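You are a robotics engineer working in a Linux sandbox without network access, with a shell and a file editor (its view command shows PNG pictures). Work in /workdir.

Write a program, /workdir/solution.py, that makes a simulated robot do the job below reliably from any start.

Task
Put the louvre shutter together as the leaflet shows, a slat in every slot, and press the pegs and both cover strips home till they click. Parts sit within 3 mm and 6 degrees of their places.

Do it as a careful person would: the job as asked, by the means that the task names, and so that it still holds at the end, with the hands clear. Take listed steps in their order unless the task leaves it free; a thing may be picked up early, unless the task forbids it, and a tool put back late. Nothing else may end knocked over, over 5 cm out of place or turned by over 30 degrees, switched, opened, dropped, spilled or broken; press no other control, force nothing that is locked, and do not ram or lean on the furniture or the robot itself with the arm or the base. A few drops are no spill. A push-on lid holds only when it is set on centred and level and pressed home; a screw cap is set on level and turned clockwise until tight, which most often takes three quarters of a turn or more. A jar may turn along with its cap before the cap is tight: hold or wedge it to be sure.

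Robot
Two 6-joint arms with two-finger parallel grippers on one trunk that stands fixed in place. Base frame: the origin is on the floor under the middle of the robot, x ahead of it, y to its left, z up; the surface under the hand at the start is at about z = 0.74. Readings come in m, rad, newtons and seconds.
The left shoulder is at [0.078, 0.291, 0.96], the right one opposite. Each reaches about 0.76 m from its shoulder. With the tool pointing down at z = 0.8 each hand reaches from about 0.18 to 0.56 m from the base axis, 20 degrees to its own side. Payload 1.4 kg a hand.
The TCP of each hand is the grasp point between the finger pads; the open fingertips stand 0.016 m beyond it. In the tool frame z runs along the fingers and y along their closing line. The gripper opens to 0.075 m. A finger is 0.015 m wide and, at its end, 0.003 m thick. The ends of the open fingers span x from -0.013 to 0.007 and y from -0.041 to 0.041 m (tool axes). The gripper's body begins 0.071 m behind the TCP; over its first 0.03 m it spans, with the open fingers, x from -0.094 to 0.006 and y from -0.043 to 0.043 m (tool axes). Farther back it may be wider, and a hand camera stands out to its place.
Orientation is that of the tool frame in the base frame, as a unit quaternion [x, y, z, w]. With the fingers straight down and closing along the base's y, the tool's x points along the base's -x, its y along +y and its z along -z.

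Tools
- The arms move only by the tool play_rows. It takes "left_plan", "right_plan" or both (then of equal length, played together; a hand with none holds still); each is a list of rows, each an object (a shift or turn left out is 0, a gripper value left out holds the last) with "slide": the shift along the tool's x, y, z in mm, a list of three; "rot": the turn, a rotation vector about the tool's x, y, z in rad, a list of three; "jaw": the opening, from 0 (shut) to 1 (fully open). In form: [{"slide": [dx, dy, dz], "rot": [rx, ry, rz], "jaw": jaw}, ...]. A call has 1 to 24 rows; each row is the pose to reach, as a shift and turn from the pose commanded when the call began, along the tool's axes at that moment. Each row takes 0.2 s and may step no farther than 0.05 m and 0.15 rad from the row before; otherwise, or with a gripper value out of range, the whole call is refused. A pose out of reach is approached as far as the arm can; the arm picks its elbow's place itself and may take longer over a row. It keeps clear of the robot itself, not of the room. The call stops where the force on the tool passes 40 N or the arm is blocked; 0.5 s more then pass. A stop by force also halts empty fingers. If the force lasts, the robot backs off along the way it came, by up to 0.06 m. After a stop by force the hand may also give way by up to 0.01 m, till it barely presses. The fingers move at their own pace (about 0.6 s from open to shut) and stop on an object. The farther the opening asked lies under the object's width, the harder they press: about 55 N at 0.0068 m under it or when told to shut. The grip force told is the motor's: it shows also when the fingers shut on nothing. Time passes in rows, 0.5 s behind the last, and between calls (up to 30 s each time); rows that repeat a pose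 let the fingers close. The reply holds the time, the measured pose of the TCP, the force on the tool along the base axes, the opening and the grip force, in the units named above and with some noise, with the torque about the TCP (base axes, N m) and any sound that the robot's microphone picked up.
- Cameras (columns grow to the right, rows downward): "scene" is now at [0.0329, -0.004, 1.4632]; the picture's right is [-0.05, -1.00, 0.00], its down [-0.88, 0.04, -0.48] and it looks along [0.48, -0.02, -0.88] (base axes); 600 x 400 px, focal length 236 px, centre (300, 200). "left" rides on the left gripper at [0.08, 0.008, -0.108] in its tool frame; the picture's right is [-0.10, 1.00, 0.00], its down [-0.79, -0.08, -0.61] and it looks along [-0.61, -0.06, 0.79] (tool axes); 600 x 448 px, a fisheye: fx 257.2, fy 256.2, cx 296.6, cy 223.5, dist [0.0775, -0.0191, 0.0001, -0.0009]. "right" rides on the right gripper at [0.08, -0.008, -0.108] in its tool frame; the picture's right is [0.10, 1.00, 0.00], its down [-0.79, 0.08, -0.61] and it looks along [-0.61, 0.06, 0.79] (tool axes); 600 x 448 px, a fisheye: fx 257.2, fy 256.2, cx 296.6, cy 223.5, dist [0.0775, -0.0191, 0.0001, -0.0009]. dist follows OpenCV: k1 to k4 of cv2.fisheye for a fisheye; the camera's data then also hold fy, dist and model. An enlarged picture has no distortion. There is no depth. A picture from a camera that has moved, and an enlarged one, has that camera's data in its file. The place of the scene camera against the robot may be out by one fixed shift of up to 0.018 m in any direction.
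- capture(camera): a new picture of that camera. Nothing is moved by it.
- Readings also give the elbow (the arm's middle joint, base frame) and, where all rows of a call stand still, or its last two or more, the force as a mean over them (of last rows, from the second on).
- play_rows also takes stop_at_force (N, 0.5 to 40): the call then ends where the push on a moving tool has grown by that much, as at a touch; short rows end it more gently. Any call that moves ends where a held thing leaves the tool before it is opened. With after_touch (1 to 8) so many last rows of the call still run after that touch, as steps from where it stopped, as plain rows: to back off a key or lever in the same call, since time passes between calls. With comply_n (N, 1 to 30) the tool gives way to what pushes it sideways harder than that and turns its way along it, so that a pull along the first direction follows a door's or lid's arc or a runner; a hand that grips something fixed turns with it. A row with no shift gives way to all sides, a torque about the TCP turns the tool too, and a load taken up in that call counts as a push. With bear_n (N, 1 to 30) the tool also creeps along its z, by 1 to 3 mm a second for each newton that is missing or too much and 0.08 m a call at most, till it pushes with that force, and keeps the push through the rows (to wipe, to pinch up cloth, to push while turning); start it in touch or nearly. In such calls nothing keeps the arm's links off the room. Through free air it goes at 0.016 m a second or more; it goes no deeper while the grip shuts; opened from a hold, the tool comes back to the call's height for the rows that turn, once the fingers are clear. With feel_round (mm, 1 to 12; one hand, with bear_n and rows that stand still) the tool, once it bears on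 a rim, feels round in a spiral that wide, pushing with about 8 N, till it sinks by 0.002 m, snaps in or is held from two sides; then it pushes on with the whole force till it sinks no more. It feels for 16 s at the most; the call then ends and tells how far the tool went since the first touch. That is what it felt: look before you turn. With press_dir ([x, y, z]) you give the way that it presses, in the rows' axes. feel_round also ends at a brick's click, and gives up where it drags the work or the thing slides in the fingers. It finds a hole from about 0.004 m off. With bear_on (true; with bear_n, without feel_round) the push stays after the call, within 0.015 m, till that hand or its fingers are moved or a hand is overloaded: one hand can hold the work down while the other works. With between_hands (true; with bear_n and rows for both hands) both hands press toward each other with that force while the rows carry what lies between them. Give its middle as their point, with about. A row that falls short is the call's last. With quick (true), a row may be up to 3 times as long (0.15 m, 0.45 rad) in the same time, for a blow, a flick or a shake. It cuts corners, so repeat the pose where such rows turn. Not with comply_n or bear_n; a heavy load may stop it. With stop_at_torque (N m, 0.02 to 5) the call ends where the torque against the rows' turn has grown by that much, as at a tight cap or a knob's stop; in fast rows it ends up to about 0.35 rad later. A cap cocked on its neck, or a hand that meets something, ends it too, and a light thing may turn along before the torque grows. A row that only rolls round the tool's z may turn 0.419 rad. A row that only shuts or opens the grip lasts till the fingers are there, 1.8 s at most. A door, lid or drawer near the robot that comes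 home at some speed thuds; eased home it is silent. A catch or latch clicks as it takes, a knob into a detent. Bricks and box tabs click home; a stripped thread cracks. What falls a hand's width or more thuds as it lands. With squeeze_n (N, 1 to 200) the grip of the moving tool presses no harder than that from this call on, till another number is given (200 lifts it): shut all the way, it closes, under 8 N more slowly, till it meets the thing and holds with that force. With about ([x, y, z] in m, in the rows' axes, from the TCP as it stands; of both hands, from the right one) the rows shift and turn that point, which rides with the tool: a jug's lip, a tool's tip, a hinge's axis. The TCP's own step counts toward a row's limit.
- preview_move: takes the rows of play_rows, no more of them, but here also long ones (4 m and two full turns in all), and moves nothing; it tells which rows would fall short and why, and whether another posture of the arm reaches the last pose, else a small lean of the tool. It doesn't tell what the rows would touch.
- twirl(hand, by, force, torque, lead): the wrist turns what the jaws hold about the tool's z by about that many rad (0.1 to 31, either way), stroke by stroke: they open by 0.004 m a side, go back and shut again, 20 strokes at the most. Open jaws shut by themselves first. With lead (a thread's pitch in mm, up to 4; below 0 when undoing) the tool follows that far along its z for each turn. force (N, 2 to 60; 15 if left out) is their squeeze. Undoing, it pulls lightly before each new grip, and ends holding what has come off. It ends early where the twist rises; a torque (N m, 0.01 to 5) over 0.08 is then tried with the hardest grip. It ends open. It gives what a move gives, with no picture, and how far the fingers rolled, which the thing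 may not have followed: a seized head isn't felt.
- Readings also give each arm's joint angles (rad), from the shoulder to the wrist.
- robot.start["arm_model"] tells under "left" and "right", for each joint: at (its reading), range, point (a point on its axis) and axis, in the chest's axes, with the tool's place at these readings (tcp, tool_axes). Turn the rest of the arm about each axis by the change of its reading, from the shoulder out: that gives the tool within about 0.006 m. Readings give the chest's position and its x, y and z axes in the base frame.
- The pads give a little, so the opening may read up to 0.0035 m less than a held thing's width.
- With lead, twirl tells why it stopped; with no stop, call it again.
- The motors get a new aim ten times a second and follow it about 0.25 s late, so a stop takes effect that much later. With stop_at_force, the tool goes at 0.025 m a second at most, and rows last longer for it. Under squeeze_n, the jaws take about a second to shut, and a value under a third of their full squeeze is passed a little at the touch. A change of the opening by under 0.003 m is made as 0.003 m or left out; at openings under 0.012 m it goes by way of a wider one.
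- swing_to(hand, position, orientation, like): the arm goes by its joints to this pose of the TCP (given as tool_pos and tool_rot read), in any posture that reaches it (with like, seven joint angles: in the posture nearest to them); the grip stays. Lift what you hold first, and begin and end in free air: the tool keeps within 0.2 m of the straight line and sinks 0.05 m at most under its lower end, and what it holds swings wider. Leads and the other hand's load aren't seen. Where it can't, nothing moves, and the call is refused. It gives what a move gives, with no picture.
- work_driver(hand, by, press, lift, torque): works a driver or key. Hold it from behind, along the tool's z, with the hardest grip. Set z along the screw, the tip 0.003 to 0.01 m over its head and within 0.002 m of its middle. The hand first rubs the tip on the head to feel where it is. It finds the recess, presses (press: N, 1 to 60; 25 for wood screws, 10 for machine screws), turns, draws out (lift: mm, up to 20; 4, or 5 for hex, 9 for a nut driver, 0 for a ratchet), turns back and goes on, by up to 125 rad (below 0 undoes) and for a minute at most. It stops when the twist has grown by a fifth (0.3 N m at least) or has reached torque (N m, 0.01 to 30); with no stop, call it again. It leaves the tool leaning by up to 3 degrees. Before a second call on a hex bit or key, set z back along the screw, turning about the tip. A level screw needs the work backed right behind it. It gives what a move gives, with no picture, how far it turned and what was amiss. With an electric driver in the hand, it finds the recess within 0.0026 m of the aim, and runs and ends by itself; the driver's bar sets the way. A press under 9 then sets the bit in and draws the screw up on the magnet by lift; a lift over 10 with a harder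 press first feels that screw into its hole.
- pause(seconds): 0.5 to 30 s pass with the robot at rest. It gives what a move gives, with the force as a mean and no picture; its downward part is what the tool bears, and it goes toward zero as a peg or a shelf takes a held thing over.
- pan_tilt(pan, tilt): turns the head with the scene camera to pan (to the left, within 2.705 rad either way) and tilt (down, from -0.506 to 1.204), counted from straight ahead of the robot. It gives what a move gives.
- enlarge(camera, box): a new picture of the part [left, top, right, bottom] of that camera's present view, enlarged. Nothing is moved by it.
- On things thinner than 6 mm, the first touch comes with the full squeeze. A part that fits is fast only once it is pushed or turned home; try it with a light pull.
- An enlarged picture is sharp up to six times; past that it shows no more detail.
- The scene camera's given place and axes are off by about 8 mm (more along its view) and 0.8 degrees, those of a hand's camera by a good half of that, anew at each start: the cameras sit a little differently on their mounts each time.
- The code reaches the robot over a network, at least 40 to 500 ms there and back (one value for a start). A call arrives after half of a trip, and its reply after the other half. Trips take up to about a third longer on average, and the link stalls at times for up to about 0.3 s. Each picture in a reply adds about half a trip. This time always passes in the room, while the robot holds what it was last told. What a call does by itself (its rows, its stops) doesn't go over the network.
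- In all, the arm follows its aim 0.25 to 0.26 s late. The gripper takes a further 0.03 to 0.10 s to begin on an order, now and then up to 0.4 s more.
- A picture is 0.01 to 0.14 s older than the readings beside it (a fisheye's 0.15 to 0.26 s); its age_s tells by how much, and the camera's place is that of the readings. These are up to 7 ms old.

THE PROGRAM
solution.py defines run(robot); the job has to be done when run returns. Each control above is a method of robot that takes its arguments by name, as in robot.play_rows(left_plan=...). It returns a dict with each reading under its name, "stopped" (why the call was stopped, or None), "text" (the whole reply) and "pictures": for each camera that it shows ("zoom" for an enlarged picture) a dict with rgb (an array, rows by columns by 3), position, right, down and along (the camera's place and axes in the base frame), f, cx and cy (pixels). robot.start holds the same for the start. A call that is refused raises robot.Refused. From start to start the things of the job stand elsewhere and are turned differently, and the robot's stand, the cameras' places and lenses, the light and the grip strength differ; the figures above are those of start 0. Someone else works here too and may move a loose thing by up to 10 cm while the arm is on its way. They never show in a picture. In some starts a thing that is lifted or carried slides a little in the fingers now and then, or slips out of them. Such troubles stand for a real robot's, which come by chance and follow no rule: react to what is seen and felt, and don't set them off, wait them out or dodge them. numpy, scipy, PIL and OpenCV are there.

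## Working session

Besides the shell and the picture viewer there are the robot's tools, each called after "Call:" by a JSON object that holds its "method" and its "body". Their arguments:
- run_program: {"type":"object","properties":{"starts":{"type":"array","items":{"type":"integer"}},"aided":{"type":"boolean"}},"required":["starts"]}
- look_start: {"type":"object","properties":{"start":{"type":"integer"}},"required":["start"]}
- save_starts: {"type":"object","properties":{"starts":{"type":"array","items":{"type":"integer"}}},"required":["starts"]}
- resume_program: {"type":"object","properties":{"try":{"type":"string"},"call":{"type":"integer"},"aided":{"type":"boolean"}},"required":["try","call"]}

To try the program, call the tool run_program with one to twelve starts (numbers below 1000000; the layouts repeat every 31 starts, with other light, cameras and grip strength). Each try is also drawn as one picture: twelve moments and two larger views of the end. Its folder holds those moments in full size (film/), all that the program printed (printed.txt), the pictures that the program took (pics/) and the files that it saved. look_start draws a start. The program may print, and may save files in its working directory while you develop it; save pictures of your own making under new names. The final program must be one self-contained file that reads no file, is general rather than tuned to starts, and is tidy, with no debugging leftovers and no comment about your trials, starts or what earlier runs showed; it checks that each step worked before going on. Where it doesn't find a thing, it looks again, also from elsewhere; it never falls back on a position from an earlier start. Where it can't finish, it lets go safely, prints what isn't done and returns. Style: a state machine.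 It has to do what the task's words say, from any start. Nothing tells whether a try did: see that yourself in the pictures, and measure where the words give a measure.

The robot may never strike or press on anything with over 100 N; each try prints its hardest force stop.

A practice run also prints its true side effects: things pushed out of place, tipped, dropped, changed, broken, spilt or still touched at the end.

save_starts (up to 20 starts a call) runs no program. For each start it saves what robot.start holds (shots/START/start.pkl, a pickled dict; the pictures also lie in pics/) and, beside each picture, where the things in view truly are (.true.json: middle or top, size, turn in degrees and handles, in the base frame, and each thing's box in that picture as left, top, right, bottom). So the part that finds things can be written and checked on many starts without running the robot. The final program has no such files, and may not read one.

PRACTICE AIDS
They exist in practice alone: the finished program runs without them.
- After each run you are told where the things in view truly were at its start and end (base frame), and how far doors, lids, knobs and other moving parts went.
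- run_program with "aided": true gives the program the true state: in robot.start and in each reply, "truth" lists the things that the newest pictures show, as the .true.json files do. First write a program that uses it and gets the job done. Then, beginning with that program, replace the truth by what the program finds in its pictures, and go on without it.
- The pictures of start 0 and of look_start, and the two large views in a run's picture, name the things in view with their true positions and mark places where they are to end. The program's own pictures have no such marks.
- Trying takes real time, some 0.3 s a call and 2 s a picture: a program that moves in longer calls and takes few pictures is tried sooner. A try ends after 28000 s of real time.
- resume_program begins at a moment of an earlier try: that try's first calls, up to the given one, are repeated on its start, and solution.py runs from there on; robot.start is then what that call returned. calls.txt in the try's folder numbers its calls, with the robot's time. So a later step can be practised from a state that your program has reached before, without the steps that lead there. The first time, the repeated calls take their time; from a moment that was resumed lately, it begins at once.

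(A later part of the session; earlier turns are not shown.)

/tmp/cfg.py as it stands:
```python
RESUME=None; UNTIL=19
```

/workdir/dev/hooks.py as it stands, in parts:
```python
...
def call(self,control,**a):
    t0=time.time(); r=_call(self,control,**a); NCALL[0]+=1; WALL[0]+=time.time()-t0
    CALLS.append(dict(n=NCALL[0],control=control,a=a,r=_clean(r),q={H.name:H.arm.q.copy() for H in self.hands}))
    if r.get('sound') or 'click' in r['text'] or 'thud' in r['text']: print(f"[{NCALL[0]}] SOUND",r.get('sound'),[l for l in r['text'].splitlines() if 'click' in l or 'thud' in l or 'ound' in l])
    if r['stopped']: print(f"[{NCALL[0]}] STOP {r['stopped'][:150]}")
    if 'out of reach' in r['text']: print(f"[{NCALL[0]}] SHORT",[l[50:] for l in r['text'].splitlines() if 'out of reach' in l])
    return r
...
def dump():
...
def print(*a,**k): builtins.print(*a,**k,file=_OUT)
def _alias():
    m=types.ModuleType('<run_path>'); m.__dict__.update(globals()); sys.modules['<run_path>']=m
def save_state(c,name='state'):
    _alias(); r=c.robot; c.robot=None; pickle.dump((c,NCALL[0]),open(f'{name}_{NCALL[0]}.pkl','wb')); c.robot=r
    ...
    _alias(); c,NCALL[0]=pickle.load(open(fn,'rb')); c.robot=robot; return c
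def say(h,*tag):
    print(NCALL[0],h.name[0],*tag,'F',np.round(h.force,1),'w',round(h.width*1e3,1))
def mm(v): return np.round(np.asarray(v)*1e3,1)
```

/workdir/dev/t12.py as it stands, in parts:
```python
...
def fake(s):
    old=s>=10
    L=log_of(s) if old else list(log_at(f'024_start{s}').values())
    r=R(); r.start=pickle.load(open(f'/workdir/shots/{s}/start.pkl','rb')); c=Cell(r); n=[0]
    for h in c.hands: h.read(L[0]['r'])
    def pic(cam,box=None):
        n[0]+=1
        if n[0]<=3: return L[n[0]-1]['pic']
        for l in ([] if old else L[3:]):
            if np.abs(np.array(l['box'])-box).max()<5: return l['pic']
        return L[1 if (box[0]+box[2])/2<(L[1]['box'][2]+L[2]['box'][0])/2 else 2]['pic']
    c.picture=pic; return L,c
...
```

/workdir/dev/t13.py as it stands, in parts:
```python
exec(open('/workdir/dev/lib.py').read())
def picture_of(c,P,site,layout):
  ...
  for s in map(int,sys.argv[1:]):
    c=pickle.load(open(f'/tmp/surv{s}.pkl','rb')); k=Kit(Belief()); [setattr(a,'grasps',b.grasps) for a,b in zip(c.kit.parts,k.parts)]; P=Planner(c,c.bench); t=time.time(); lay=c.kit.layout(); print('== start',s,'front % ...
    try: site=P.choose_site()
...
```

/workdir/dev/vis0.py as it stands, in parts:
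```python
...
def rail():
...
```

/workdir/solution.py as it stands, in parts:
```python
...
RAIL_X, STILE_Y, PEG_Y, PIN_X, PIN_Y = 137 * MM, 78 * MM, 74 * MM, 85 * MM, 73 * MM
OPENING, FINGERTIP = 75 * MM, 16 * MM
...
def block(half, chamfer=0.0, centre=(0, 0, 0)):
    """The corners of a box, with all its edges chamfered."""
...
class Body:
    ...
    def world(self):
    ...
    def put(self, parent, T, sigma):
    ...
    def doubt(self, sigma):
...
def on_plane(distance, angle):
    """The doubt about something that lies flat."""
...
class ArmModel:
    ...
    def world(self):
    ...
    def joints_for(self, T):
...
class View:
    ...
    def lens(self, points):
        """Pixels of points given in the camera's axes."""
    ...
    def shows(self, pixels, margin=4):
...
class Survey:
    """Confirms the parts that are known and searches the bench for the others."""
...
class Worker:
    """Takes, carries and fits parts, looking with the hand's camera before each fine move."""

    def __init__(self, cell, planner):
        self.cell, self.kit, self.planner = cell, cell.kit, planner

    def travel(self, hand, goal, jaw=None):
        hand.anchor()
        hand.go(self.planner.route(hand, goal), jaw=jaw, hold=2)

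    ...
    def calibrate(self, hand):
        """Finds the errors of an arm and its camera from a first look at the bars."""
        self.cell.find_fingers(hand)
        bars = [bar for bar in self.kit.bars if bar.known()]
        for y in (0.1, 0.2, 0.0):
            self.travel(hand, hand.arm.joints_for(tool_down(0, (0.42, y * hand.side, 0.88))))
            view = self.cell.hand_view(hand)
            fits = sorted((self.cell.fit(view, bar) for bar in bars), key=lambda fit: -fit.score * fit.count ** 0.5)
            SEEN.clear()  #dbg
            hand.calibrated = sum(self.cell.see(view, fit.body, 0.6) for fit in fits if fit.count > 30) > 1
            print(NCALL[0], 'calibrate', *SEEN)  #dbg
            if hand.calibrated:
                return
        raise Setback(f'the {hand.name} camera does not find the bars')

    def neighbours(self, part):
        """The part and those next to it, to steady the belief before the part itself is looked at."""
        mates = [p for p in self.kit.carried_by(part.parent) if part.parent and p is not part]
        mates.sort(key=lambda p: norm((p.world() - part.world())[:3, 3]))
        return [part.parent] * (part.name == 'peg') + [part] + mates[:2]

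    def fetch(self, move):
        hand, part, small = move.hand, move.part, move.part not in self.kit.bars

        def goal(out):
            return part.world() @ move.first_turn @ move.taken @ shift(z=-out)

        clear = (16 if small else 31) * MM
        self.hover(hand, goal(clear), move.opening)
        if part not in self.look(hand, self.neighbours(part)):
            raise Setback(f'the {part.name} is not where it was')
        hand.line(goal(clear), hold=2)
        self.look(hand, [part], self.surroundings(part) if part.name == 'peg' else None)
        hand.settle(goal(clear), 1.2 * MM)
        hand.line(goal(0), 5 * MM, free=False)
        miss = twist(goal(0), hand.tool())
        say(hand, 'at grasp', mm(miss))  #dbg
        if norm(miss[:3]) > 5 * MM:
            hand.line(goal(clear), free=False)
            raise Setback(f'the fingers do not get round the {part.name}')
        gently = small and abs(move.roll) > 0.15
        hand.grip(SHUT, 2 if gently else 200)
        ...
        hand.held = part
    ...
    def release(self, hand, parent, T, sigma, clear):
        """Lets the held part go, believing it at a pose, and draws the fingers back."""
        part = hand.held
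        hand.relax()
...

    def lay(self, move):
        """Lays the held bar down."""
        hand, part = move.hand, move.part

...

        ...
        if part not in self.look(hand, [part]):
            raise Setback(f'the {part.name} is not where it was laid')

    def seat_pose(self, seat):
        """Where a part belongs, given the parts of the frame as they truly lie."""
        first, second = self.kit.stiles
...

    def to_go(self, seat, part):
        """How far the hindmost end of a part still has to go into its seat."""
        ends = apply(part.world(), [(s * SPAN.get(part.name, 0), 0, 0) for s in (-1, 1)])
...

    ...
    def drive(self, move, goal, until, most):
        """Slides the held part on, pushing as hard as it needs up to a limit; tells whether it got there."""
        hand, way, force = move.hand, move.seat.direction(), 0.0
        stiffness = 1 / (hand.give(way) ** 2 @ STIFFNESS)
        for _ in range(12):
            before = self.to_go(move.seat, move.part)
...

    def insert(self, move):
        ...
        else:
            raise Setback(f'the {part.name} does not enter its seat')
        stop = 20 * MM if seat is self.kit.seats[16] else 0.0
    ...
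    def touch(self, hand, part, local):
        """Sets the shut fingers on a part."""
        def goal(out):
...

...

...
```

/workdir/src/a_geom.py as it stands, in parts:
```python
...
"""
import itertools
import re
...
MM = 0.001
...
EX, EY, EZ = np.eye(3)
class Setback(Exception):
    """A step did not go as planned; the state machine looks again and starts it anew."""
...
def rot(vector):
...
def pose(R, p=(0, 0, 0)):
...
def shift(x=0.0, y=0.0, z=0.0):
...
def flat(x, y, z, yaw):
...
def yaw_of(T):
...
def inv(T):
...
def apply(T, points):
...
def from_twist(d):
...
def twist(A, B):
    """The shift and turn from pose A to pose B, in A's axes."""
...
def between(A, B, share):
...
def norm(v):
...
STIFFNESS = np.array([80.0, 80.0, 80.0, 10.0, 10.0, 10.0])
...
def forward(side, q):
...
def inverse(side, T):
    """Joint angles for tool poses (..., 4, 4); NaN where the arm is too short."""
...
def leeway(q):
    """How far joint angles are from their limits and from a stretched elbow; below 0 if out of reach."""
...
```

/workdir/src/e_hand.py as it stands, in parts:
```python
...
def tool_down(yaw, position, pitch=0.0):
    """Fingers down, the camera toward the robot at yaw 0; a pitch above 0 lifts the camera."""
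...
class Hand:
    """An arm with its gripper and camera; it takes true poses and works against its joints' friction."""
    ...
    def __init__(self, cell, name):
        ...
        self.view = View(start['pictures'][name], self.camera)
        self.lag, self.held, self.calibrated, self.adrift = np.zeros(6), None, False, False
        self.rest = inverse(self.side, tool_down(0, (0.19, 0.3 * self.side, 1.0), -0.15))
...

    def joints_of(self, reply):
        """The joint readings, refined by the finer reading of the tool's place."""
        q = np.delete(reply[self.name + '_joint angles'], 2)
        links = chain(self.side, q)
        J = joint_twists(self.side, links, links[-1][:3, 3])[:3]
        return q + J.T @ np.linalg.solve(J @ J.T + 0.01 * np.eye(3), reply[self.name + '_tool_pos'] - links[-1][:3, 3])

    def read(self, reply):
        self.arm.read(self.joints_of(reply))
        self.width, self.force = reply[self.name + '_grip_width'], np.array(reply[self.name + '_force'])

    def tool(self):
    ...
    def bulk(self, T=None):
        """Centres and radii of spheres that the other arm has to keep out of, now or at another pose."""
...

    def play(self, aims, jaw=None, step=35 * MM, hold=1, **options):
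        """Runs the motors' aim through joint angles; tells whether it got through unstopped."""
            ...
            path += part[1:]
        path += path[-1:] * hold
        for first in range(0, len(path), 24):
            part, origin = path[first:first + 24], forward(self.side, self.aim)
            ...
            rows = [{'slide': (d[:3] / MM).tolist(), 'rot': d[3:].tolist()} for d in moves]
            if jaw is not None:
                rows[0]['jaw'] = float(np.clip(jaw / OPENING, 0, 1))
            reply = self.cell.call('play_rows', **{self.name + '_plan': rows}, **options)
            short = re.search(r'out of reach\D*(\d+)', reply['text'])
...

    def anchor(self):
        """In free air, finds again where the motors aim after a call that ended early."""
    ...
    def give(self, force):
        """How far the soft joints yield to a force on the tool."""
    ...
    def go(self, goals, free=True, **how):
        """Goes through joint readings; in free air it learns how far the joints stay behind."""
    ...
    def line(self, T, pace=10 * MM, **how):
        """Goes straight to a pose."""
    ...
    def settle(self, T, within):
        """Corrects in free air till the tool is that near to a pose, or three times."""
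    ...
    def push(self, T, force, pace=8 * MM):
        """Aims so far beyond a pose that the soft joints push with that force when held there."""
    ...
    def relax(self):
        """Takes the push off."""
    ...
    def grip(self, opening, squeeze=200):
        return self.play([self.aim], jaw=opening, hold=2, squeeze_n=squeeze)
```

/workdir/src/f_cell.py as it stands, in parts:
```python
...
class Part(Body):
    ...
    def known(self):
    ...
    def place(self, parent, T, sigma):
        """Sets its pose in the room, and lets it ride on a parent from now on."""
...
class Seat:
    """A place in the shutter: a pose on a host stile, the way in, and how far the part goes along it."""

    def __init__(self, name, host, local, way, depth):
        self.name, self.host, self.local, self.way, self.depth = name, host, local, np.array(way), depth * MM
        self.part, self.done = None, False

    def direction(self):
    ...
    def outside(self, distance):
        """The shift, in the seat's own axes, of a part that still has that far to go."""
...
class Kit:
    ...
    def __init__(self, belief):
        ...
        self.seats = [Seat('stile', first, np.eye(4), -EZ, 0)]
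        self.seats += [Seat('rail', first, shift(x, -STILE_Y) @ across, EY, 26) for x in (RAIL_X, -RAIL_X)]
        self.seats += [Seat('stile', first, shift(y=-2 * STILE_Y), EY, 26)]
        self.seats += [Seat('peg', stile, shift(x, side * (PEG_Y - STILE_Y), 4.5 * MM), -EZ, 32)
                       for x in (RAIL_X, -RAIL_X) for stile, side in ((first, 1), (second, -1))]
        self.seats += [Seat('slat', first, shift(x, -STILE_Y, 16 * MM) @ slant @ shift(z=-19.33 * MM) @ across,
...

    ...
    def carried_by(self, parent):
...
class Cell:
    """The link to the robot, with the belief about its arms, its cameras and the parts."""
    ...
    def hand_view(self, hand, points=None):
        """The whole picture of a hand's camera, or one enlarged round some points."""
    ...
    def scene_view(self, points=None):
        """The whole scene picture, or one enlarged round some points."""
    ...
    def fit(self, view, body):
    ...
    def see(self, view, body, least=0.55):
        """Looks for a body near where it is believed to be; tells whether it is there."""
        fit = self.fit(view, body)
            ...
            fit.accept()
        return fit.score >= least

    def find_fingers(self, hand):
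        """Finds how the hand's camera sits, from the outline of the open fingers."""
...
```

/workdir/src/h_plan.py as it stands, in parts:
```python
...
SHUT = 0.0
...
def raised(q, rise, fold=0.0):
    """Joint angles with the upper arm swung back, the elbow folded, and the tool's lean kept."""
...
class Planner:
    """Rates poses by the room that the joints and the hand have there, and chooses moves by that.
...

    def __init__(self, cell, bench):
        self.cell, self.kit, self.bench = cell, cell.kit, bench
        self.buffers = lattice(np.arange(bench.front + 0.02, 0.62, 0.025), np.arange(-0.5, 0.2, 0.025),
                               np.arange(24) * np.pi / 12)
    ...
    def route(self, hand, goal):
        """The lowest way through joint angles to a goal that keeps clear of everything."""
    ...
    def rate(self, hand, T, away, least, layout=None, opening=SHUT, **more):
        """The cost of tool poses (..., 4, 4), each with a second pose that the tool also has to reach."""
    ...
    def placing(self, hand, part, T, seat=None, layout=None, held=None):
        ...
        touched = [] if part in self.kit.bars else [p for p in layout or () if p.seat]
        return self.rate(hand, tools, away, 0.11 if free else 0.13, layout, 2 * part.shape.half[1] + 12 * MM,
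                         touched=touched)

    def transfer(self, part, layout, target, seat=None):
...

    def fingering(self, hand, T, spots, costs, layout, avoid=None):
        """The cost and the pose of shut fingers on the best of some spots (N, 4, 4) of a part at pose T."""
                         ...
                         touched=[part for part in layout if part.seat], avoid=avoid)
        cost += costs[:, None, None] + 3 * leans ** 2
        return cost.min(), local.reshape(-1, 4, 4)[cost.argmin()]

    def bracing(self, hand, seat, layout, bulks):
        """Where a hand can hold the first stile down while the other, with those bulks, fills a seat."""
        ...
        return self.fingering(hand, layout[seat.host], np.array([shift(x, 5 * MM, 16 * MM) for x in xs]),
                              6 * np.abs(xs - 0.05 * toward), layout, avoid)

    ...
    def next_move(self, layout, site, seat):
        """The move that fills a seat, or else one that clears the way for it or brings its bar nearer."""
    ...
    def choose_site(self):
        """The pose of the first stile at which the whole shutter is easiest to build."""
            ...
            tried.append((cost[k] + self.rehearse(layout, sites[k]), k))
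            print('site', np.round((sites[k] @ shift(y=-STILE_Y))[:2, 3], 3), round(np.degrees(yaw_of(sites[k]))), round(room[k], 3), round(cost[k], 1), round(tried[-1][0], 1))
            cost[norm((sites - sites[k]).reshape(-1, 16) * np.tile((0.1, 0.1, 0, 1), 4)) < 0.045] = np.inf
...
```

View /tmp/v.png

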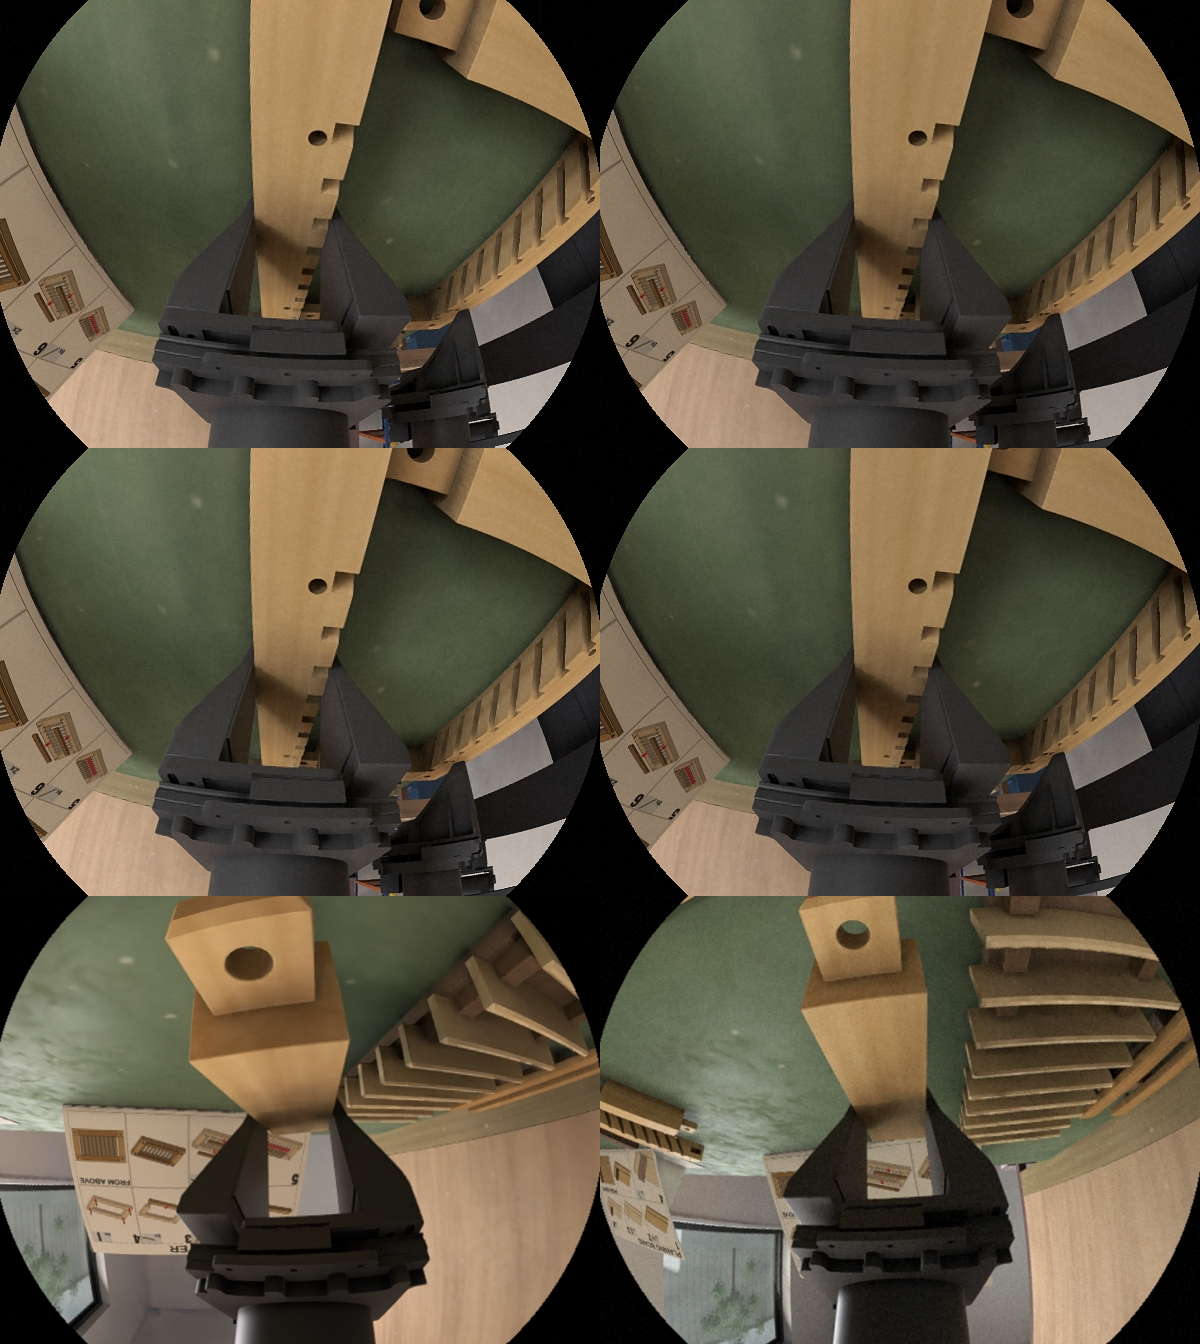

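```bash
cd /workdir; python3 - <<'E'
def sub(fn,a,b):
    s=open(fn).read(); assert s.count(a)==1,(fn,a,s.count(a)); open(fn,'w').write(s.replace(a,b))
# hand
sub('src/e_hand.py',"""        path += path[-1:] * hold
""","""        jaw_row = 2 * len(path) // 3
        path += path[-1:] * hold
""")
sub('src/e_hand.py',"""            if jaw is not None:
                rows[0]['jaw'] = float(np.clip(jaw / OPENING, 0, 1))
""","""            if jaw is not None and first <= jaw_row < first + 24:
                rows[jaw_row - first]['jaw'] = float(np.clip(jaw / OPENING, 0, 1))
""")
sub('src/e_hand.py',"""    def play(self""","""    def would_see(self, T, points):
        \"\"\"The share of some points that the camera has in view, above the gripper, at tool poses (..., 4, 4).\"\"\"
        cameras = T @ self.mount
        pixels = self.view.lens((points - cameras[..., None, :3, 3]) @ cameras[..., :3, :3])
        return (self.view.shows(pixels, 30) & (pixels[..., 1] < 0.68 * self.view.size[1])).mean(-1)

    def play(self""")
sub('src/e_hand.py',"self.lag, self.held, self.calibrated, self.adrift = np.zeros(6), None, False, False","self.lag, self.calibrated, self.adrift = np.zeros(6), False, False\n        self.held = self.way_out = None")
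# cell
sub('src/f_cell.py','''    def __init__(self, name, host, local, way, depth):
        self.name, self.host, self.local, self.way, self.depth = name, host, local, np.array(way), depth * MM
        self.part, self.done = None, False
''','''    def __init__(self, name, host, local, way, depth, mouths=()):
        self.name, self.host, self.local, self.way, self.depth = name, host, local, np.array(way), depth * MM
        self.mouths, self.part, self.done = np.array(mouths), None, False
''')
sub('src/f_cell.py',"""        self.seats += [Seat('rail', first, shift(x, -STILE_Y) @ across, EY, 26) for x in (RAIL_X, -RAIL_X)]
        self.seats += [Seat('stile', first, shift(y=-2 * STILE_Y), EY, 26)]
""","""        ends = (RAIL_X, -RAIL_X)
        self.seats += [Seat('rail', first, shift(x, -STILE_Y) @ across, EY, 26, [(x, 0, 0)]) for x in ends]
        self.seats += [Seat('stile', first, shift(y=-2 * STILE_Y), EY, 26, [(x, -2 * STILE_Y, 0) for x in ends])]
""")
sub('src/f_cell.py',"for x in (RAIL_X, -RAIL_X) for stile","for x in ends for stile")
sub('src/f_cell.py','''        """Looks for a body near where it is believed to be; tells whether it is there."""''','''        """Looks for a body near where it is believed to be; tells whether it is there, or None if it is hidden."""''')
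sub('src/f_cell.py',"        return fit.score >= least\n","        return fit.score >= least or (None if fit.count < 30 else False)\n")
# planner
sub('src/h_plan.py',"""        return self.rate(hand, tools, away, 0.11 if free else 0.13, layout, 2 * part.shape.half[1] + 12 * MM,
                         touched=touched)
""","""        cost = self.rate(hand, tools, away, 0.11 if free else 0.13, layout, 2 * part.shape.half[1] + 12 * MM,
                         touched=touched)
        if seat in self.kit.frame_seats[1:3]:
            ready = seat.local @ seat.outside(seat.depth) @ grasps.turns[:, None] @ held
            cost += 1.5 * (1 - hand.would_see(ready, seat.mouths))
        return cost
""")
sub('src/h_plan.py',"def fingering(self, hand, T, spots, costs, layout, avoid=None):","def fingering(self, hand, T, spots, costs, layout, avoid=None, watched=None):")
sub('src/h_plan.py',"""        cost += costs[:, None, None] + 3 * leans ** 2
""","""        cost += costs[:, None, None] + 3 * leans ** 2
        if watched is not None:
            cost += 0.6 * (1 - hand.would_see(local, watched))
""")
sub('src/h_plan.py',"6 * np.abs(xs - 0.05 * toward), layout, avoid)","(6 if toward else 12) * np.abs(xs - 0.05 * toward), layout, avoid, seat.mouths)")
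sub('src/h_plan.py',"""    def __init__(self, cell, bench):
        self.cell, self.kit, self.bench = cell, cell.kit, bench
""","""    def __init__(self, cell, bench):
        self.cell, self.kit, self.bench = cell, cell.kit, bench
""")
E
cat > src/i_work.py <<'E'


# ---------------------------------------------------------------- the hands' skills

HOVER = 0.07
SPAN = {'stile': RAIL_X, 'slat': 60 * MM, 'strip': PIN_X}
ENTRY_FORCE = {'rail': 3.5, 'stile': 5, 'slat': 2.5, 'peg': 5, 'strip': 5}
PRESS = (10, 17, 24, 32)
SLIP = np.array([3, 0, 1.5, 0, 25, 0]) * MM
SHOVED = on_plane(3 * MM, 0.02)


class Worker:
    """Takes, carries and fits parts, looking with the hand's camera before each fine move."""

    def __init__(self, cell, planner):
        self.cell, self.kit, self.planner = cell, cell.kit, planner

    def travel(self, hand, goal, jaw=None):
        hand.anchor()
        hand.go(self.planner.route(hand, goal), jaw=jaw, hold=2)

    def hover(self, hand, T, jaw=None):
        self.travel(hand, raised(hand.arm.joints_for(T), HOVER), jaw)

    def park(self, hand):
        if np.abs(hand.arm.q - hand.rest).max() > 0.1:
            self.travel(hand, hand.rest)

    def withdraw(self, hand):
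        """Takes a hand out of close quarters by the way it came."""
        way_out, hand.way_out = hand.way_out, None
        if way_out:
            hand.relax()
            for T in way_out:
                hand.line(T, free=False)

    def look(self, hand, parts, around=None):
        """Tells for each part whether the hand's camera sees it where it is believed to be."""
        view = self.cell.hand_view(hand, around)
        SEEN.clear()  #dbg
        seen = {part: self.cell.see(view, part) for part in parts}
        print(NCALL[0], hand.name[0], 'look', *SEEN)  #dbg
        return seen

    def calibrate(self, hand):
        """Finds the errors of an arm and its camera from a first look at the bars."""
        self.cell.find_fingers(hand)
        bars = [bar for bar in self.kit.bars if bar.known()]
        for y in (0.1, 0.2, 0.0):
            self.travel(hand, hand.arm.joints_for(tool_down(0, (0.42, y * hand.side, 0.88))))
            view = self.cell.hand_view(hand)
            fits = sorted((self.cell.fit(view, bar) for bar in bars), key=lambda fit: -fit.score * fit.count ** 0.5)
            SEEN.clear()  #dbg
            seen = [self.cell.see(view, fit.body, 0.6) for fit in fits if fit.count > 30]
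            print(NCALL[0], 'calibrate', *SEEN)  #dbg
            hand.calibrated = seen.count(True) > 1
            if hand.calibrated:
                return
        raise Setback(f'the {hand.name} camera does not find the bars')

    def neighbours(self, part):
        """The part and those next to it, to steady the belief before the part itself is looked at."""
        mates = [p for p in self.kit.carried_by(part.parent) if part.parent and p is not part]
        mates.sort(key=lambda p: norm((p.world() - part.world())[:3, 3]))
        return [part.parent] * (part.name == 'peg') + [part] + mates[:2]

    def surroundings(self, part, margin):
        """Points round a peg, for an enlarged picture; larger parts need none."""
        if part.name == 'peg':
            return apply(part.world(), block(part.shape.half + margin * np.array([1, 1, 0.3])))
        return None

    def fetch(self, move):
        hand, part, small = move.hand, move.part, move.part not in self.kit.bars

        def goal(out):
            return part.world() @ move.first_turn @ move.taken @ shift(z=-out)

        clear = (16 if small else 31) * MM
        self.hover(hand, goal(clear), move.opening)
        if not self.look(hand, self.neighbours(part))[part]:
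            raise Setback(f'the {part.name} is not where it was')
        hand.line(goal(clear), hold=2)
        if not self.look(hand, [part], self.surroundings(part, 22 * MM))[part]:
            raise Setback(f'the {part.name} is not between the fingers')
        hand.settle(goal(clear), 1.2 * MM)
        hand.way_out = [goal(clear)]
        hand.line(goal(0), 5 * MM, free=False)
        miss = twist(goal(0), hand.tool())
        say(hand, 'at grasp', mm(miss))  #dbg
        if norm(miss[:3]) > 5 * MM:
            raise Setback(f'the fingers do not get round the {part.name}')
        gently = small and abs(move.roll) > 0.15
        hand.grip(SHUT, 2 if gently else 200)
        say(hand, 'gripped', mm(twist(goal(0), hand.tool())))  #dbg
        part.origin = Seat(part.name, part.parent, part.T @ move.first_turn, -EZ, 12)
        sigma = np.array([1.5, 0.3, 1.2 + 10 * abs(move.roll), 8, 15, 5]) * MM
        part.put(hand.arm, inv(move.held @ from_twist(miss * (1, 0, 1, 0, 1, 0))), sigma)
        hand.held, hand.way_out = part, None
        hand.line(shift(z=26 * MM) @ hand.tool(), 7 * MM)
        if gently:
            hand.grip(SHUT)
        say(hand, 'lifted')  #dbg
        self.check_grip(hand)
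        if part.name == 'strip':
            self.look(hand, [part])

    def holds(self, hand):
        return -3.5 * MM < hand.width - 2 * hand.held.shape.half[1] < 2 * MM

    def check_grip(self, hand):
        if not self.holds(hand):
            raise Setback(f'the {hand.held.name} is not in the fingers')

    def release(self, hand, parent, T, sigma):
        """Lets the held part go, believing it at a pose, and draws the fingers back."""
        part = hand.held
        hand.relax()
        part.place(parent, T, sigma)
        hand.held = hand.way_out = None
        hand.grip(2 * part.shape.half[1] + (7 if part.name == 'slat' else 12) * MM)
        hand.line(hand.tool() @ shift(z=-(36 if part in self.kit.bars else 20) * MM), free=False, hold=2)

    def lay(self, hand, target):
        """Lays the held bar down."""
        part = hand.held

        def goal(up):
            return shift(z=up) @ target @ inv(part.T)

        self.hover(hand, goal(20 * MM))
        self.check_grip(hand)
        self.look(hand, [part])
        hand.line(goal(8 * MM))
        hand.settle(goal(8 * MM), 2 * MM)
        hand.push(goal(0), -(1.5 + part.weight) * EZ, 5 * MM)
        say(hand, 'laid', mm(twist(goal(0), hand.tool())))  #dbg
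        T = part.world()
        self.release(hand, None, flat(*T[:2, 3], target[2, 3], yaw_of(T)), SHOVED)
        if not self.look(hand, [part])[part]:
            raise Setback(f'the {part.name} is not where it was laid')

    def seat_pose(self, seat):
        """Where a part belongs, given the parts of the frame as they truly lie."""
        first, second = self.kit.stiles
        T = seat.host.world() @ seat.local
        if seat.name == 'stile':
            tips = [apply(inv(T) @ rail.world(), [(s * 86 * MM, 0, 0) for s in (-1, 1)]) for rail in self.kit.rails]
            return T @ shift(np.mean([ends[ends[:, 1].argmin(), 0] for ends in tips]))
        if seat.name == 'slat' and seat.host is first:
            other = second.world() @ shift(y=2 * STILE_Y) @ seat.local
            skew = (inv(first.world()) @ second.world())[0, 3] / (2 * STILE_Y)
            return pose(rot((0, 0, skew)) @ T[:3, :3], (T + other)[:3, 3] / 2)
        return T

    def to_go(self, seat, part):
        """How far the hindmost end of a part still has to go into its seat."""
        ends = apply(part.world(), [(s * SPAN.get(part.name, 0), 0, 0) for s in (-1, 1)])
        return ((self.seat_pose(seat)[:3, 3] - ends) @ seat.direction()).max()

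    def landmarks(self, seat):
        if seat.host not in self.kit.bars:
            return [seat.host] * bool(seat.host.shape.pieces) + self.kit.carried_by(seat.host)[:3]
        return sorted((part for part in self.kit.bars if part.seat), key=lambda part: part is not seat.host)

    def drive(self, hand, seat, goal, until, most):
        """Slides the held part on, pushing as hard as it needs up to a limit; tells whether it got there.

        Bars slide on the bench, which brings them to the height of their mates.
        """
        part, way = hand.held, seat.direction()
        bearing = 1 + part.weight if part in self.kit.bars else 0.0
        stiffness, force = 1 / (hand.give(way) ** 2 @ STIFFNESS), 0.3 * bearing
        for _ in range(14):
            before = self.to_go(seat, part)
            if before < until + MM:
                return True
            aim = max(before - 9 * MM, until - MM)
            hand.push(goal(aim), force * way - bearing * EZ, 3 * MM)
            after = self.to_go(seat, part)
            say(hand, 'drive', round(force, 1), mm(after), mm(twist(goal(after), hand.tool())))  #dbg
            if force >= most and before - after < MM:
                break
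            force = np.clip(force + max(stiffness * (after - aim), 1.2 * (before - after < MM)), 0, most)
        return self.to_go(seat, part) < until + MM

    def insert(self, hand, seat, last_turn=np.eye(4)):
        """Brings the held part into a seat and lets it go there."""
        part, other, level = hand.held, self.cell.other(hand), hand.held in self.kit.bars
        base = seat.host if seat.host.parent is None else seat.host.parent
        ready, eyes = seat.depth + 4 * MM, [hand]

        def goal(out):
            return self.seat_pose(seat) @ seat.outside(out) @ last_turn @ inv(part.T)

        def look():
            for eye in eyes:
                self.look(eye, [part] + self.landmarks(seat), self.surroundings(part, 35 * MM))

        self.hover(hand, shift(z=25 * MM * level) @ goal(ready + 4 * MM))
        self.check_grip(hand)
        part.doubt(SLIP)
        if self.look(hand, [part] + self.landmarks(seat)).get(seat.host) is False:
            raise Setback(f'the {seat.host.name} is not where it was')
        braced = level and self.brace(other, seat, [hand.bulk(T) for T in (None, goal(ready), goal(0))])
        eyes += [other] * braced
        if level:
            hand.line(shift(z=8 * MM) @ goal(ready + 4 * MM))
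        for attempt in range(5):
            hand.line(goal(ready), 6 * MM, free=not level, hold=2)
            look()
            hand.settle(goal(ready), (1.5 if level else 0.6) * MM)
            say(hand, 'ready', mm(twist(goal(ready), hand.tool())))  #dbg
            hand.way_out = [goal(ready), shift(z=25 * MM) @ goal(ready)]
            entered = self.drive(hand, seat, goal, seat.depth - 7 * MM, ENTRY_FORCE[part.name])
            if not entered or level:
                base.doubt(SHOVED)
                look()
            if self.to_go(seat, part) < seat.depth - 4.5 * MM:
                break
            hand.line(goal(ready), 6 * MM, free=False)
            base.doubt(SHOVED / 2)
        else:
            raise Setback(f'the {part.name} does not enter its seat')
        stop = 20 * MM if seat is self.kit.seats[16] else 0.0
        clicks = self.cell.clicks
        self.drive(hand, seat, goal, stop, 7 if braced else ENTRY_FORCE[part.name])
        if level:
            base.doubt(SHOVED)
            look()
            hand.push(goal(0), (4 if braced else 0.5) * seat.direction() - part.weight * EZ)
            say(hand, 'squared', mm(twist(goal(0), hand.tool())))  #dbg
        for force in PRESS if part.name in ('peg', 'strip') and base in self.kit.bars else ():
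            if self.cell.clicks == clicks:
                hand.push(goal(max(self.to_go(seat, part) - 3 * MM, 0)), force * seat.direction())
                say(hand, 'pressed', force, mm(self.to_go(seat, part)), mm(twist(goal(0), hand.tool())))  #dbg
        seat.done = self.cell.clicks > clicks
        if base in self.kit.bars:
            seat.part, part.seat = part, seat
        T = self.seat_pose(seat) @ seat.outside(max(self.to_go(seat, part), 0)) @ last_turn
        sigma = np.abs(seat.outside(3 * MM)[:3, 3]) + 0.6 * MM
        self.release(hand, seat.host, T, np.r_[sigma, 0.005, 0.005, 0.012])
        base.doubt(on_plane(2 * MM, 0.01))
        for eye in eyes:
            self.look(eye, self.landmarks(seat) + [part] * (not level))
        print('   seated', part.name, mm(twist(seat.host.world() @ seat.local @ last_turn, part.world())))  #dbg
        self.withdraw(other)

    def touch(self, hand, part, local, landmarks):
        """Sets the shut fingers on a part."""
        def goal(out):
            return part.world() @ local @ shift(z=-out)

        self.hover(hand, goal(12 * MM), SHUT)
        if self.look(hand, landmarks)[landmarks[0]] is False:
            raise Setback(f'the {landmarks[0].name} is not where it was')
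        hand.line(goal(5 * MM))
        hand.settle(goal(5 * MM), MM)
        hand.way_out = [goal(20 * MM)]
        hand.line(goal(-3 * MM), 3 * MM, free=False)

    def brace(self, hand, seat, bulks):
        """Holds the first stile down with a hand's fingertips, if the other arm leaves room for it."""
        cost, local = self.planner.bracing(hand, seat, self.kit.layout(self.cell.other(hand).held), bulks)
        print('brace', round(cost, 1), mm(local[:3, 3]))  #dbg
        if np.isfinite(cost):
            self.touch(hand, seat.host, local, self.landmarks(seat))
            hand.push(hand.tool(), -22 * EZ)
            say(hand, 'braced', mm(twist(seat.host.world() @ local, hand.tool())))  #dbg
            seat.host.doubt(on_plane(1.5 * MM, 0.008))
        return bool(np.isfinite(cost))

    def tamp(self, seat, x, forces):
        """Presses on a part with the fingertips, ever harder till it clicks; tells whether it did."""
        part, layout, clicks = seat.part, self.kit.layout(), self.cell.clicks
        spot = np.array([shift(x, 0, part.shape.half[2])])
        options = [(*self.planner.fingering(hand, part.world(), spot, np.zeros(1), layout), hand)
                   for hand in self.cell.hands]
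        cost, local, hand = min(options, key=lambda option: option[0])
        if np.isinf(cost):
            raise Setback(f'no hand gets at the {part.name}')
        self.park(self.cell.other(hand))
        self.touch(hand, part, local, self.landmarks(seat) + [part])
        for force in forces:
            if self.cell.clicks == clicks:
                down = twist(part.world() @ local, hand.tool())[2]
                hand.push(part.world() @ local @ shift(z=down + 3 * MM), force * seat.direction())
                say(hand, 'tamped', force, mm(twist(part.world() @ local, hand.tool())))  #dbg
        self.withdraw(hand)
        part.doubt(np.array([0, 0, 4 * MM, 0, 0.02 * (part.name != 'peg'), 0]))
        self.look(hand, self.landmarks(seat) + [part])
        print('   to go', mm(self.to_go(seat, part)))  #dbg
        return self.cell.clicks > clicks

    def put_back(self, hand):
        """Returns the held part to where it was taken from."""
        origin = hand.held.origin
        if origin.host is None:
            self.lay(hand, origin.local)
        else:
            self.insert(hand, origin)
E
cat > src/j_job.py <<'E'


# ---------------------------------------------------------------- the job

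class Job:
    """The state machine: each state is a method that does its work and returns the next state."""
    MOST_SETBACKS = 6

    def __init__(self, robot):
        self.cell = Cell(robot)
        self.kit = self.cell.kit
        self.planner = self.worker = self.site = self.seat = self.move = None
        self.setbacks = collections.Counter()

    def run(self, state):
        while state:
            try:
                state = state()
            except (Setback, self.cell.robot.Refused) as trouble:
                print(f'Setback: {trouble}')
                self.setbacks[self.seat] += 1
                state = self.recover if self.setbacks[self.seat] <= self.MOST_SETBACKS else None

    def clear_view(self):
        """Takes the arms out of the scene camera's view, the left one straight back, as a wall stands beside it."""
        left, right = self.cell.hands
        start, rest = forward(left.side, left.aim), forward(left.side, left.rest)
        left.play([inverse(left.side, between(start, rest, share)) for share in np.linspace(0.1, 1, 10)])
        right.play([right.rest])
        self.cell.call('pan_tilt', pan=-0.08, tilt=1.0)
        self.cell.call('pause', seconds=0.5)
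        return self.survey

    def survey(self):
        self.planner = Planner(self.cell, Survey(self.cell).bench)
        self.worker = Worker(self.cell, self.planner)
        missing = [part.name for part in self.kit.parts if part.grasps and not part.known()]
        if missing:
            raise Setback('not found: ' + ', '.join(missing))
        return self.prepare

    def prepare(self):
        if self.site is None:
            self.site = self.planner.choose_site()
        for hand in self.cell.hands:
            if not hand.calibrated:
                self.worker.calibrate(hand)
                self.worker.park(hand)
        return self.choose

    def choose(self):
        self.seat = next((seat for seat in self.kit.seats if not seat.done), None)
        if self.seat is None:
            return None
        if self.seat.part:
            return self.press_home
        if self.kit.seats[0].part:
            self.site = self.kit.stiles[0].world()
        self.move = self.planner.next_move(self.kit.layout(), self.site, self.seat)
        if self.move is None:
            raise Setback(f'no hand can bring a {self.seat.name} to its place')
        return self.fetch

    def fetch(self):
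        self.worker.park(self.cell.other(self.move.hand))
        self.worker.fetch(self.move)
        return self.insert if self.move.seat and self.move.seat.depth else self.lay

    def lay(self):
        move = self.move
        self.worker.lay(move.hand, move.target @ move.last_turn)
        if move.seat:
            move.seat.part, move.part.seat, move.seat.done = move.part, move.seat, True
        return self.choose

    def insert(self):
        self.worker.insert(self.move.hand, self.seat, self.move.last_turn)
        return self.press_home

    def press_home(self):
        seat = self.seat
        if seat.name == 'strip':
            for x in (PIN_X, -PIN_X):
                self.worker.tamp(seat, x, PRESS)
        elif seat.name == 'peg' and not seat.done:
            self.worker.tamp(seat, 0, PRESS)
        elif seat.name == 'slat' and self.worker.to_go(seat, seat.part) > 2 * MM:
            self.worker.tamp(seat, 0, (2, 4, 4))
        seat.done = True
        return self.choose

    def recover(self):
        """Frees the hands, puts back what they hold, and looks at everything anew."""
        for hand in sorted(self.cell.hands, key=lambda hand: not hand.held) if self.worker else ():
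            self.worker.withdraw(hand)
        for hand in sorted(self.cell.hands, key=lambda hand: bool(hand.held)) if self.worker else ():
            if hand.held and self.worker.holds(hand):
                self.worker.put_back(hand)
            elif hand.held:
                hand.held.put(hand.held.origin.host, hand.held.origin.local, on_plane(2 * MM, 0.02))
                hand.held = None
            self.worker.park(hand)
        return self.survey


def run(robot):
    job = Job(robot)
    job.run(job.clear_view)
E
sed -i 's/^import itertools$/import collections\nimport itertools/' src/a_geom.py
python3 - <<'E'
s=open('/workdir/dev/hooks.py').read()
s=s[:s.index('def save_state')]+'''def say(h,*tag):
    print(NCALL[0],h.name[0],*tag,'F',np.round(h.force,1),'w',round(h.width*1e3,1))
def mm(v): return np.round(np.asarray(v)*1e3,1)
def save_state(j):
    _alias(); c=j.cell; r=c.robot; c.robot=None; o=c.overview; c.overview=None
    pickle.dump((j,NCALL[0]),open(f'state_{NCALL[0]}.pkl','wb')); c.robot=r; c.overview=o
_choose=Job.choose
def choose(self):
    for s in self.kit.seats:
        if self.setbacks[s]>=SKIP and not s.done and s not in self.kit.frame_seats: s.done=True; print('SKIPPED',s.name)
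    if sum(s.done for s in self.kit.seats)>=UNTIL or time.time()-T0>BUDGET: return None
    save_state(self); nxt=_choose(self); m=self.move
    if nxt==self.fetch: print(f'=== {NCALL[0]} t={CALLS[-1]["r"]["time"] if CALLS else 0} wall={time.time()-T0:.0f} seat',self.kit.seats.index(self.seat),m.hand.name,m.part.name,bool(m.seat),round(m.cost,1),'roll',m.roll,'held',mm(m.held[:3,3]),'pitch',np.round(-m.held[0,2],2))
    return nxt
Job.choose=choose
T0=time.time()
def run(robot):
    try:
        if RESUME:
            _alias(); j,NCALL[0]=pickle.load(open(RESUME,'rb')); j.cell.robot=robot; j.cell.scene_view(); j.run(j.choose)
        else:
            j=Job(robot); j.run(j.clear_view)
        print('END',[int(s.done) for s in j.kit.seats])
    except Exception: print(traceback.format_exc())
    dump()
'''
s=s.replace("CALLS.append(dict(n=NCALL[0],","CALLS.append(dict(n=NCALL[0],wall=time.time()-t0,")
open('/workdir/dev/hooks.py','w').write(s)
E
cat > mk.sh <<'E'
#!/bin/bash
# ./mk.sh            -> final;  ./mk.sh 'CFG' [scripts] -> dev
cd /workdir
if [ -z "$1" ]; then cat src/*.py | grep -v '#dbg$' > solution.py
else echo "RESUME=None; UNTIL=99; SKIP=2; BUDGET=9999; $1" > /tmp/cfg.py; shift; cat src/*.py /tmp/cfg.py dev/hooks.py "$@" > solution.py; fi
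python3 -m py_compile solution.py && python3 -m pyflakes solution.py 2>/dev/null | head
E
sed -i "s/round(tried\[-1\]\[0\], 1))$/round(tried[-1][0], 1))  #dbg/" src/h_plan.py; ./mk.sh 'BUDGET=3600'; grep -n "print('site'" src/h_plan.py | tail -c 60
```

```text
om[k], 3), round(cost[k], 1), round(tried[-1][0], 1))  #dbg
```

```bash
cd /workdir; cat > dev/mock.py <<'E'
exec(open('/workdir/dev/lib.py').read())
VERB='-v' in sys.argv
def say(h,*tag):
    if VERB: print(NCALL[0],h.name[0],*tag)
def mm(v): return np.round(np.asarray(v)*1e3,1)
import builtins
def print(*a,**k):
    if VERB or not any(w in str(a) for w in ('look','site','seated','to go','calibrate')): builtins.print(*a,**k)
class Fake:
    class Refused(Exception): pass
    def __init__(s,c): s.c=c; s.T={h.name:forward(h.side,h.aim) for h in c.hands}; s.w={h.name:h.width for h in c.hands}; s.t=0; s.near=1
    def reply(s):
        r=dict(text='',stopped=None,time=s.t)
        for h in s.c.hands:
            q=inverse(h.side,s.T[h.name]); r[h.name+'_joint angles']=np.insert(q,2,0); r[h.name+'_tool_pos']=s.T[h.name][:3,3]; r[h.name+'_grip_width']=s.w[h.name]; r[h.name+'_force']=np.zeros(3)
        return r
    def play_rows(s,**a):
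        NCALL[0]+=1
        for h in s.c.hands:
            rows=a.get(h.name+'_plan')
            if rows:
                assert len(rows)<=24; o=s.T[h.name]; s.t+=.2*len(rows)+.8
                for r in rows:
                    T=o@from_twist(np.r_[np.array(r['slide'])*MM,r['rot']]); d=twist(s.T[h.name],T); assert norm(d[:3])<.05 and norm(d[3:])<.15,d
                    s.T[h.name]=T; q=inverse(h.side,T)
                    if leeway(q)<0: print('LIMIT',h.name,q)
                    if 'jaw' in r:
                        s.w[h.name]=r['jaw']*OPENING
                        if r['jaw']==0 and 'squeeze_n' in a: s.w[h.name]=2*J.move.part.shape.half[1]
        return s.reply()
    def pause(s,**a): return s.reply()
    def pan_tilt(s,**a): return s.reply()
Cell.hand_view=lambda s,h,p=None:None
Cell.see=lambda s,v,b,least=0:True
Hand.FRICTION=np.zeros(6)
_push=Hand.push
def push(s,T,force,pace=.008):
    give=s.give(force); give*=s.MOST_YIELD/max(np.abs(give).max(),s.MOST_YIELD); q=s.arm.joints_for(T)+give
    if leeway(q)<0: print('PUSH LIMIT',s.name,force.round(1),q)
    return _push(s,T,0*force,pace)
Hand.push=push
for s in [int(a) for a in sys.argv[1:] if a.isdigit()]:
    c0=pickle.load(open(f'/tmp/surv{s}.pkl','rb')); st=pickle.load(open(f'/workdir/shots/{s}/start.pkl','rb'))
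    J=Job(types.SimpleNamespace(start=st)); c=J.cell
    for a,b in zip(J.kit.parts,c0.kit.parts): a.T,a.found=b.T,b.found
    for h in c.hands: h.aim=h.rest.copy(); h.arm.read(h.rest.copy()); h.calibrated=True
    c.robot=Fake(c); J.planner=Planner(c,c0.bench); J.worker=Worker(c,J.planner); print('== start',s)
    state=J.prepare
    try:
        while state:
            state=state()
            if state==J.fetch: m=J.move; print(f'seat {J.kit.seats.index(J.seat)} t={c.robot.t:.0f} n={NCALL[0]}',m.hand.name,m.part.name,bool(m.seat),round(m.cost,1),'roll',m.roll,mm(m.held[:3,3]),'pitch',np.round(-m.held[0,2],2))
    except Setback as e: print('SETBACK',e)
E
ls shots | tr '\n' ' '; python3 dev/mock.py 6
```

```text
0 1 10 11 12 13 14 15 16 17 18 19 2 3 4 5 6 7 8 9 == start 6
seat 0 t=0 n=0 right stile True 1.5 roll 0.0 [0. 0. 8.] pitch -0.0
seat 1 t=30 n=13 left rail True 2.9 roll 0.2 [-20.    0.   11.8] pitch -0.48
brace 0.8 [-25.2   4.5  32. ]
seat 2 t=80 n=36 right rail True 1.3 roll 0.0 [-20.   0.   8.] pitch -0.0
brace 1.0 [25.2  4.5 32. ]
seat 3 t=125 n=60 right stile True 2.4 roll 0.0 [-30.   0.   8.] pitch -0.25
brace 1.7 [87.  5. 33.]
seat 4 t=175 n=85 right peg True 0.8 roll 0 [ 0.5  0.  28.5] pitch -0.0
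seat 5 t=235 n=117 right peg True 1.5 roll 0 [-3.   0.  29.8] pitch -0.34
seat 6 t=295 n=148 right peg True 0.8 roll 0 [ 0.5  0.  28.5] pitch -0.0
seat 7 t=345 n=177 right peg True 0.9 roll 0 [ 0.5  0.  28.5] pitch -0.0
route [-0.006 -0.001 -0.016 -0.046 -0.094]
seat 8 t=392 n=205 left slat True 1.2 roll 0.0 [ 0.5  0.  21. ] pitch -0.0
seat 9 t=429 n=223 left slat True 1.1 roll 0.0 [ 0.5  0.  21. ] pitch -0.0
seat 10 t=462 n=240 left slat True 1.1 roll 0.0 [ 0.5  0.  21. ] pitch -0.0
seat 11 t=496 n=257 left slat True 1.1 roll 0.0 [ 0.5  0.  21. ] pitch -0.0
seat 12 t=529 n=273 left slat True 1.1 roll 0.0 [ 0.5  0.  21. ] pitch -0.0
seat 13 t=561 n=289 left slat True 1.1 roll 0.0 [ 0.5  0.  21. ] pitch -0.0
seat 14 t=594 n=305 left slat True 1.1 roll 0.0 [ 0.5  0.  21. ] pitch -0.0
seat 15 t=626 n=321 left slat True 1.2 roll 0.0 [ 0.5  0.  21. ] pitch -0.0
seat 16 t=659 n=337 left slat True 1.2 roll 0.0 [ 0.5  0.  21. ] pitch -0.0
seat 17 t=702 n=359 left strip True 1.9 roll 0 [-3.   0.  14.8] pitch -0.34
seat 18 t=766 n=395 left strip True 2.4 roll 0 [-4.6  0.  15.1] pitch -0.48
```

```bash
cd /workdir; ./mk.sh 'BUDGET=2700'; (nohup sh -c 'for i in $(seq 1 60); do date; top -b -n1 | head -14 | tail -8; sleep 60; done' > /tmp/top.log 2>&1 &)
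```

```text
(no output)
```

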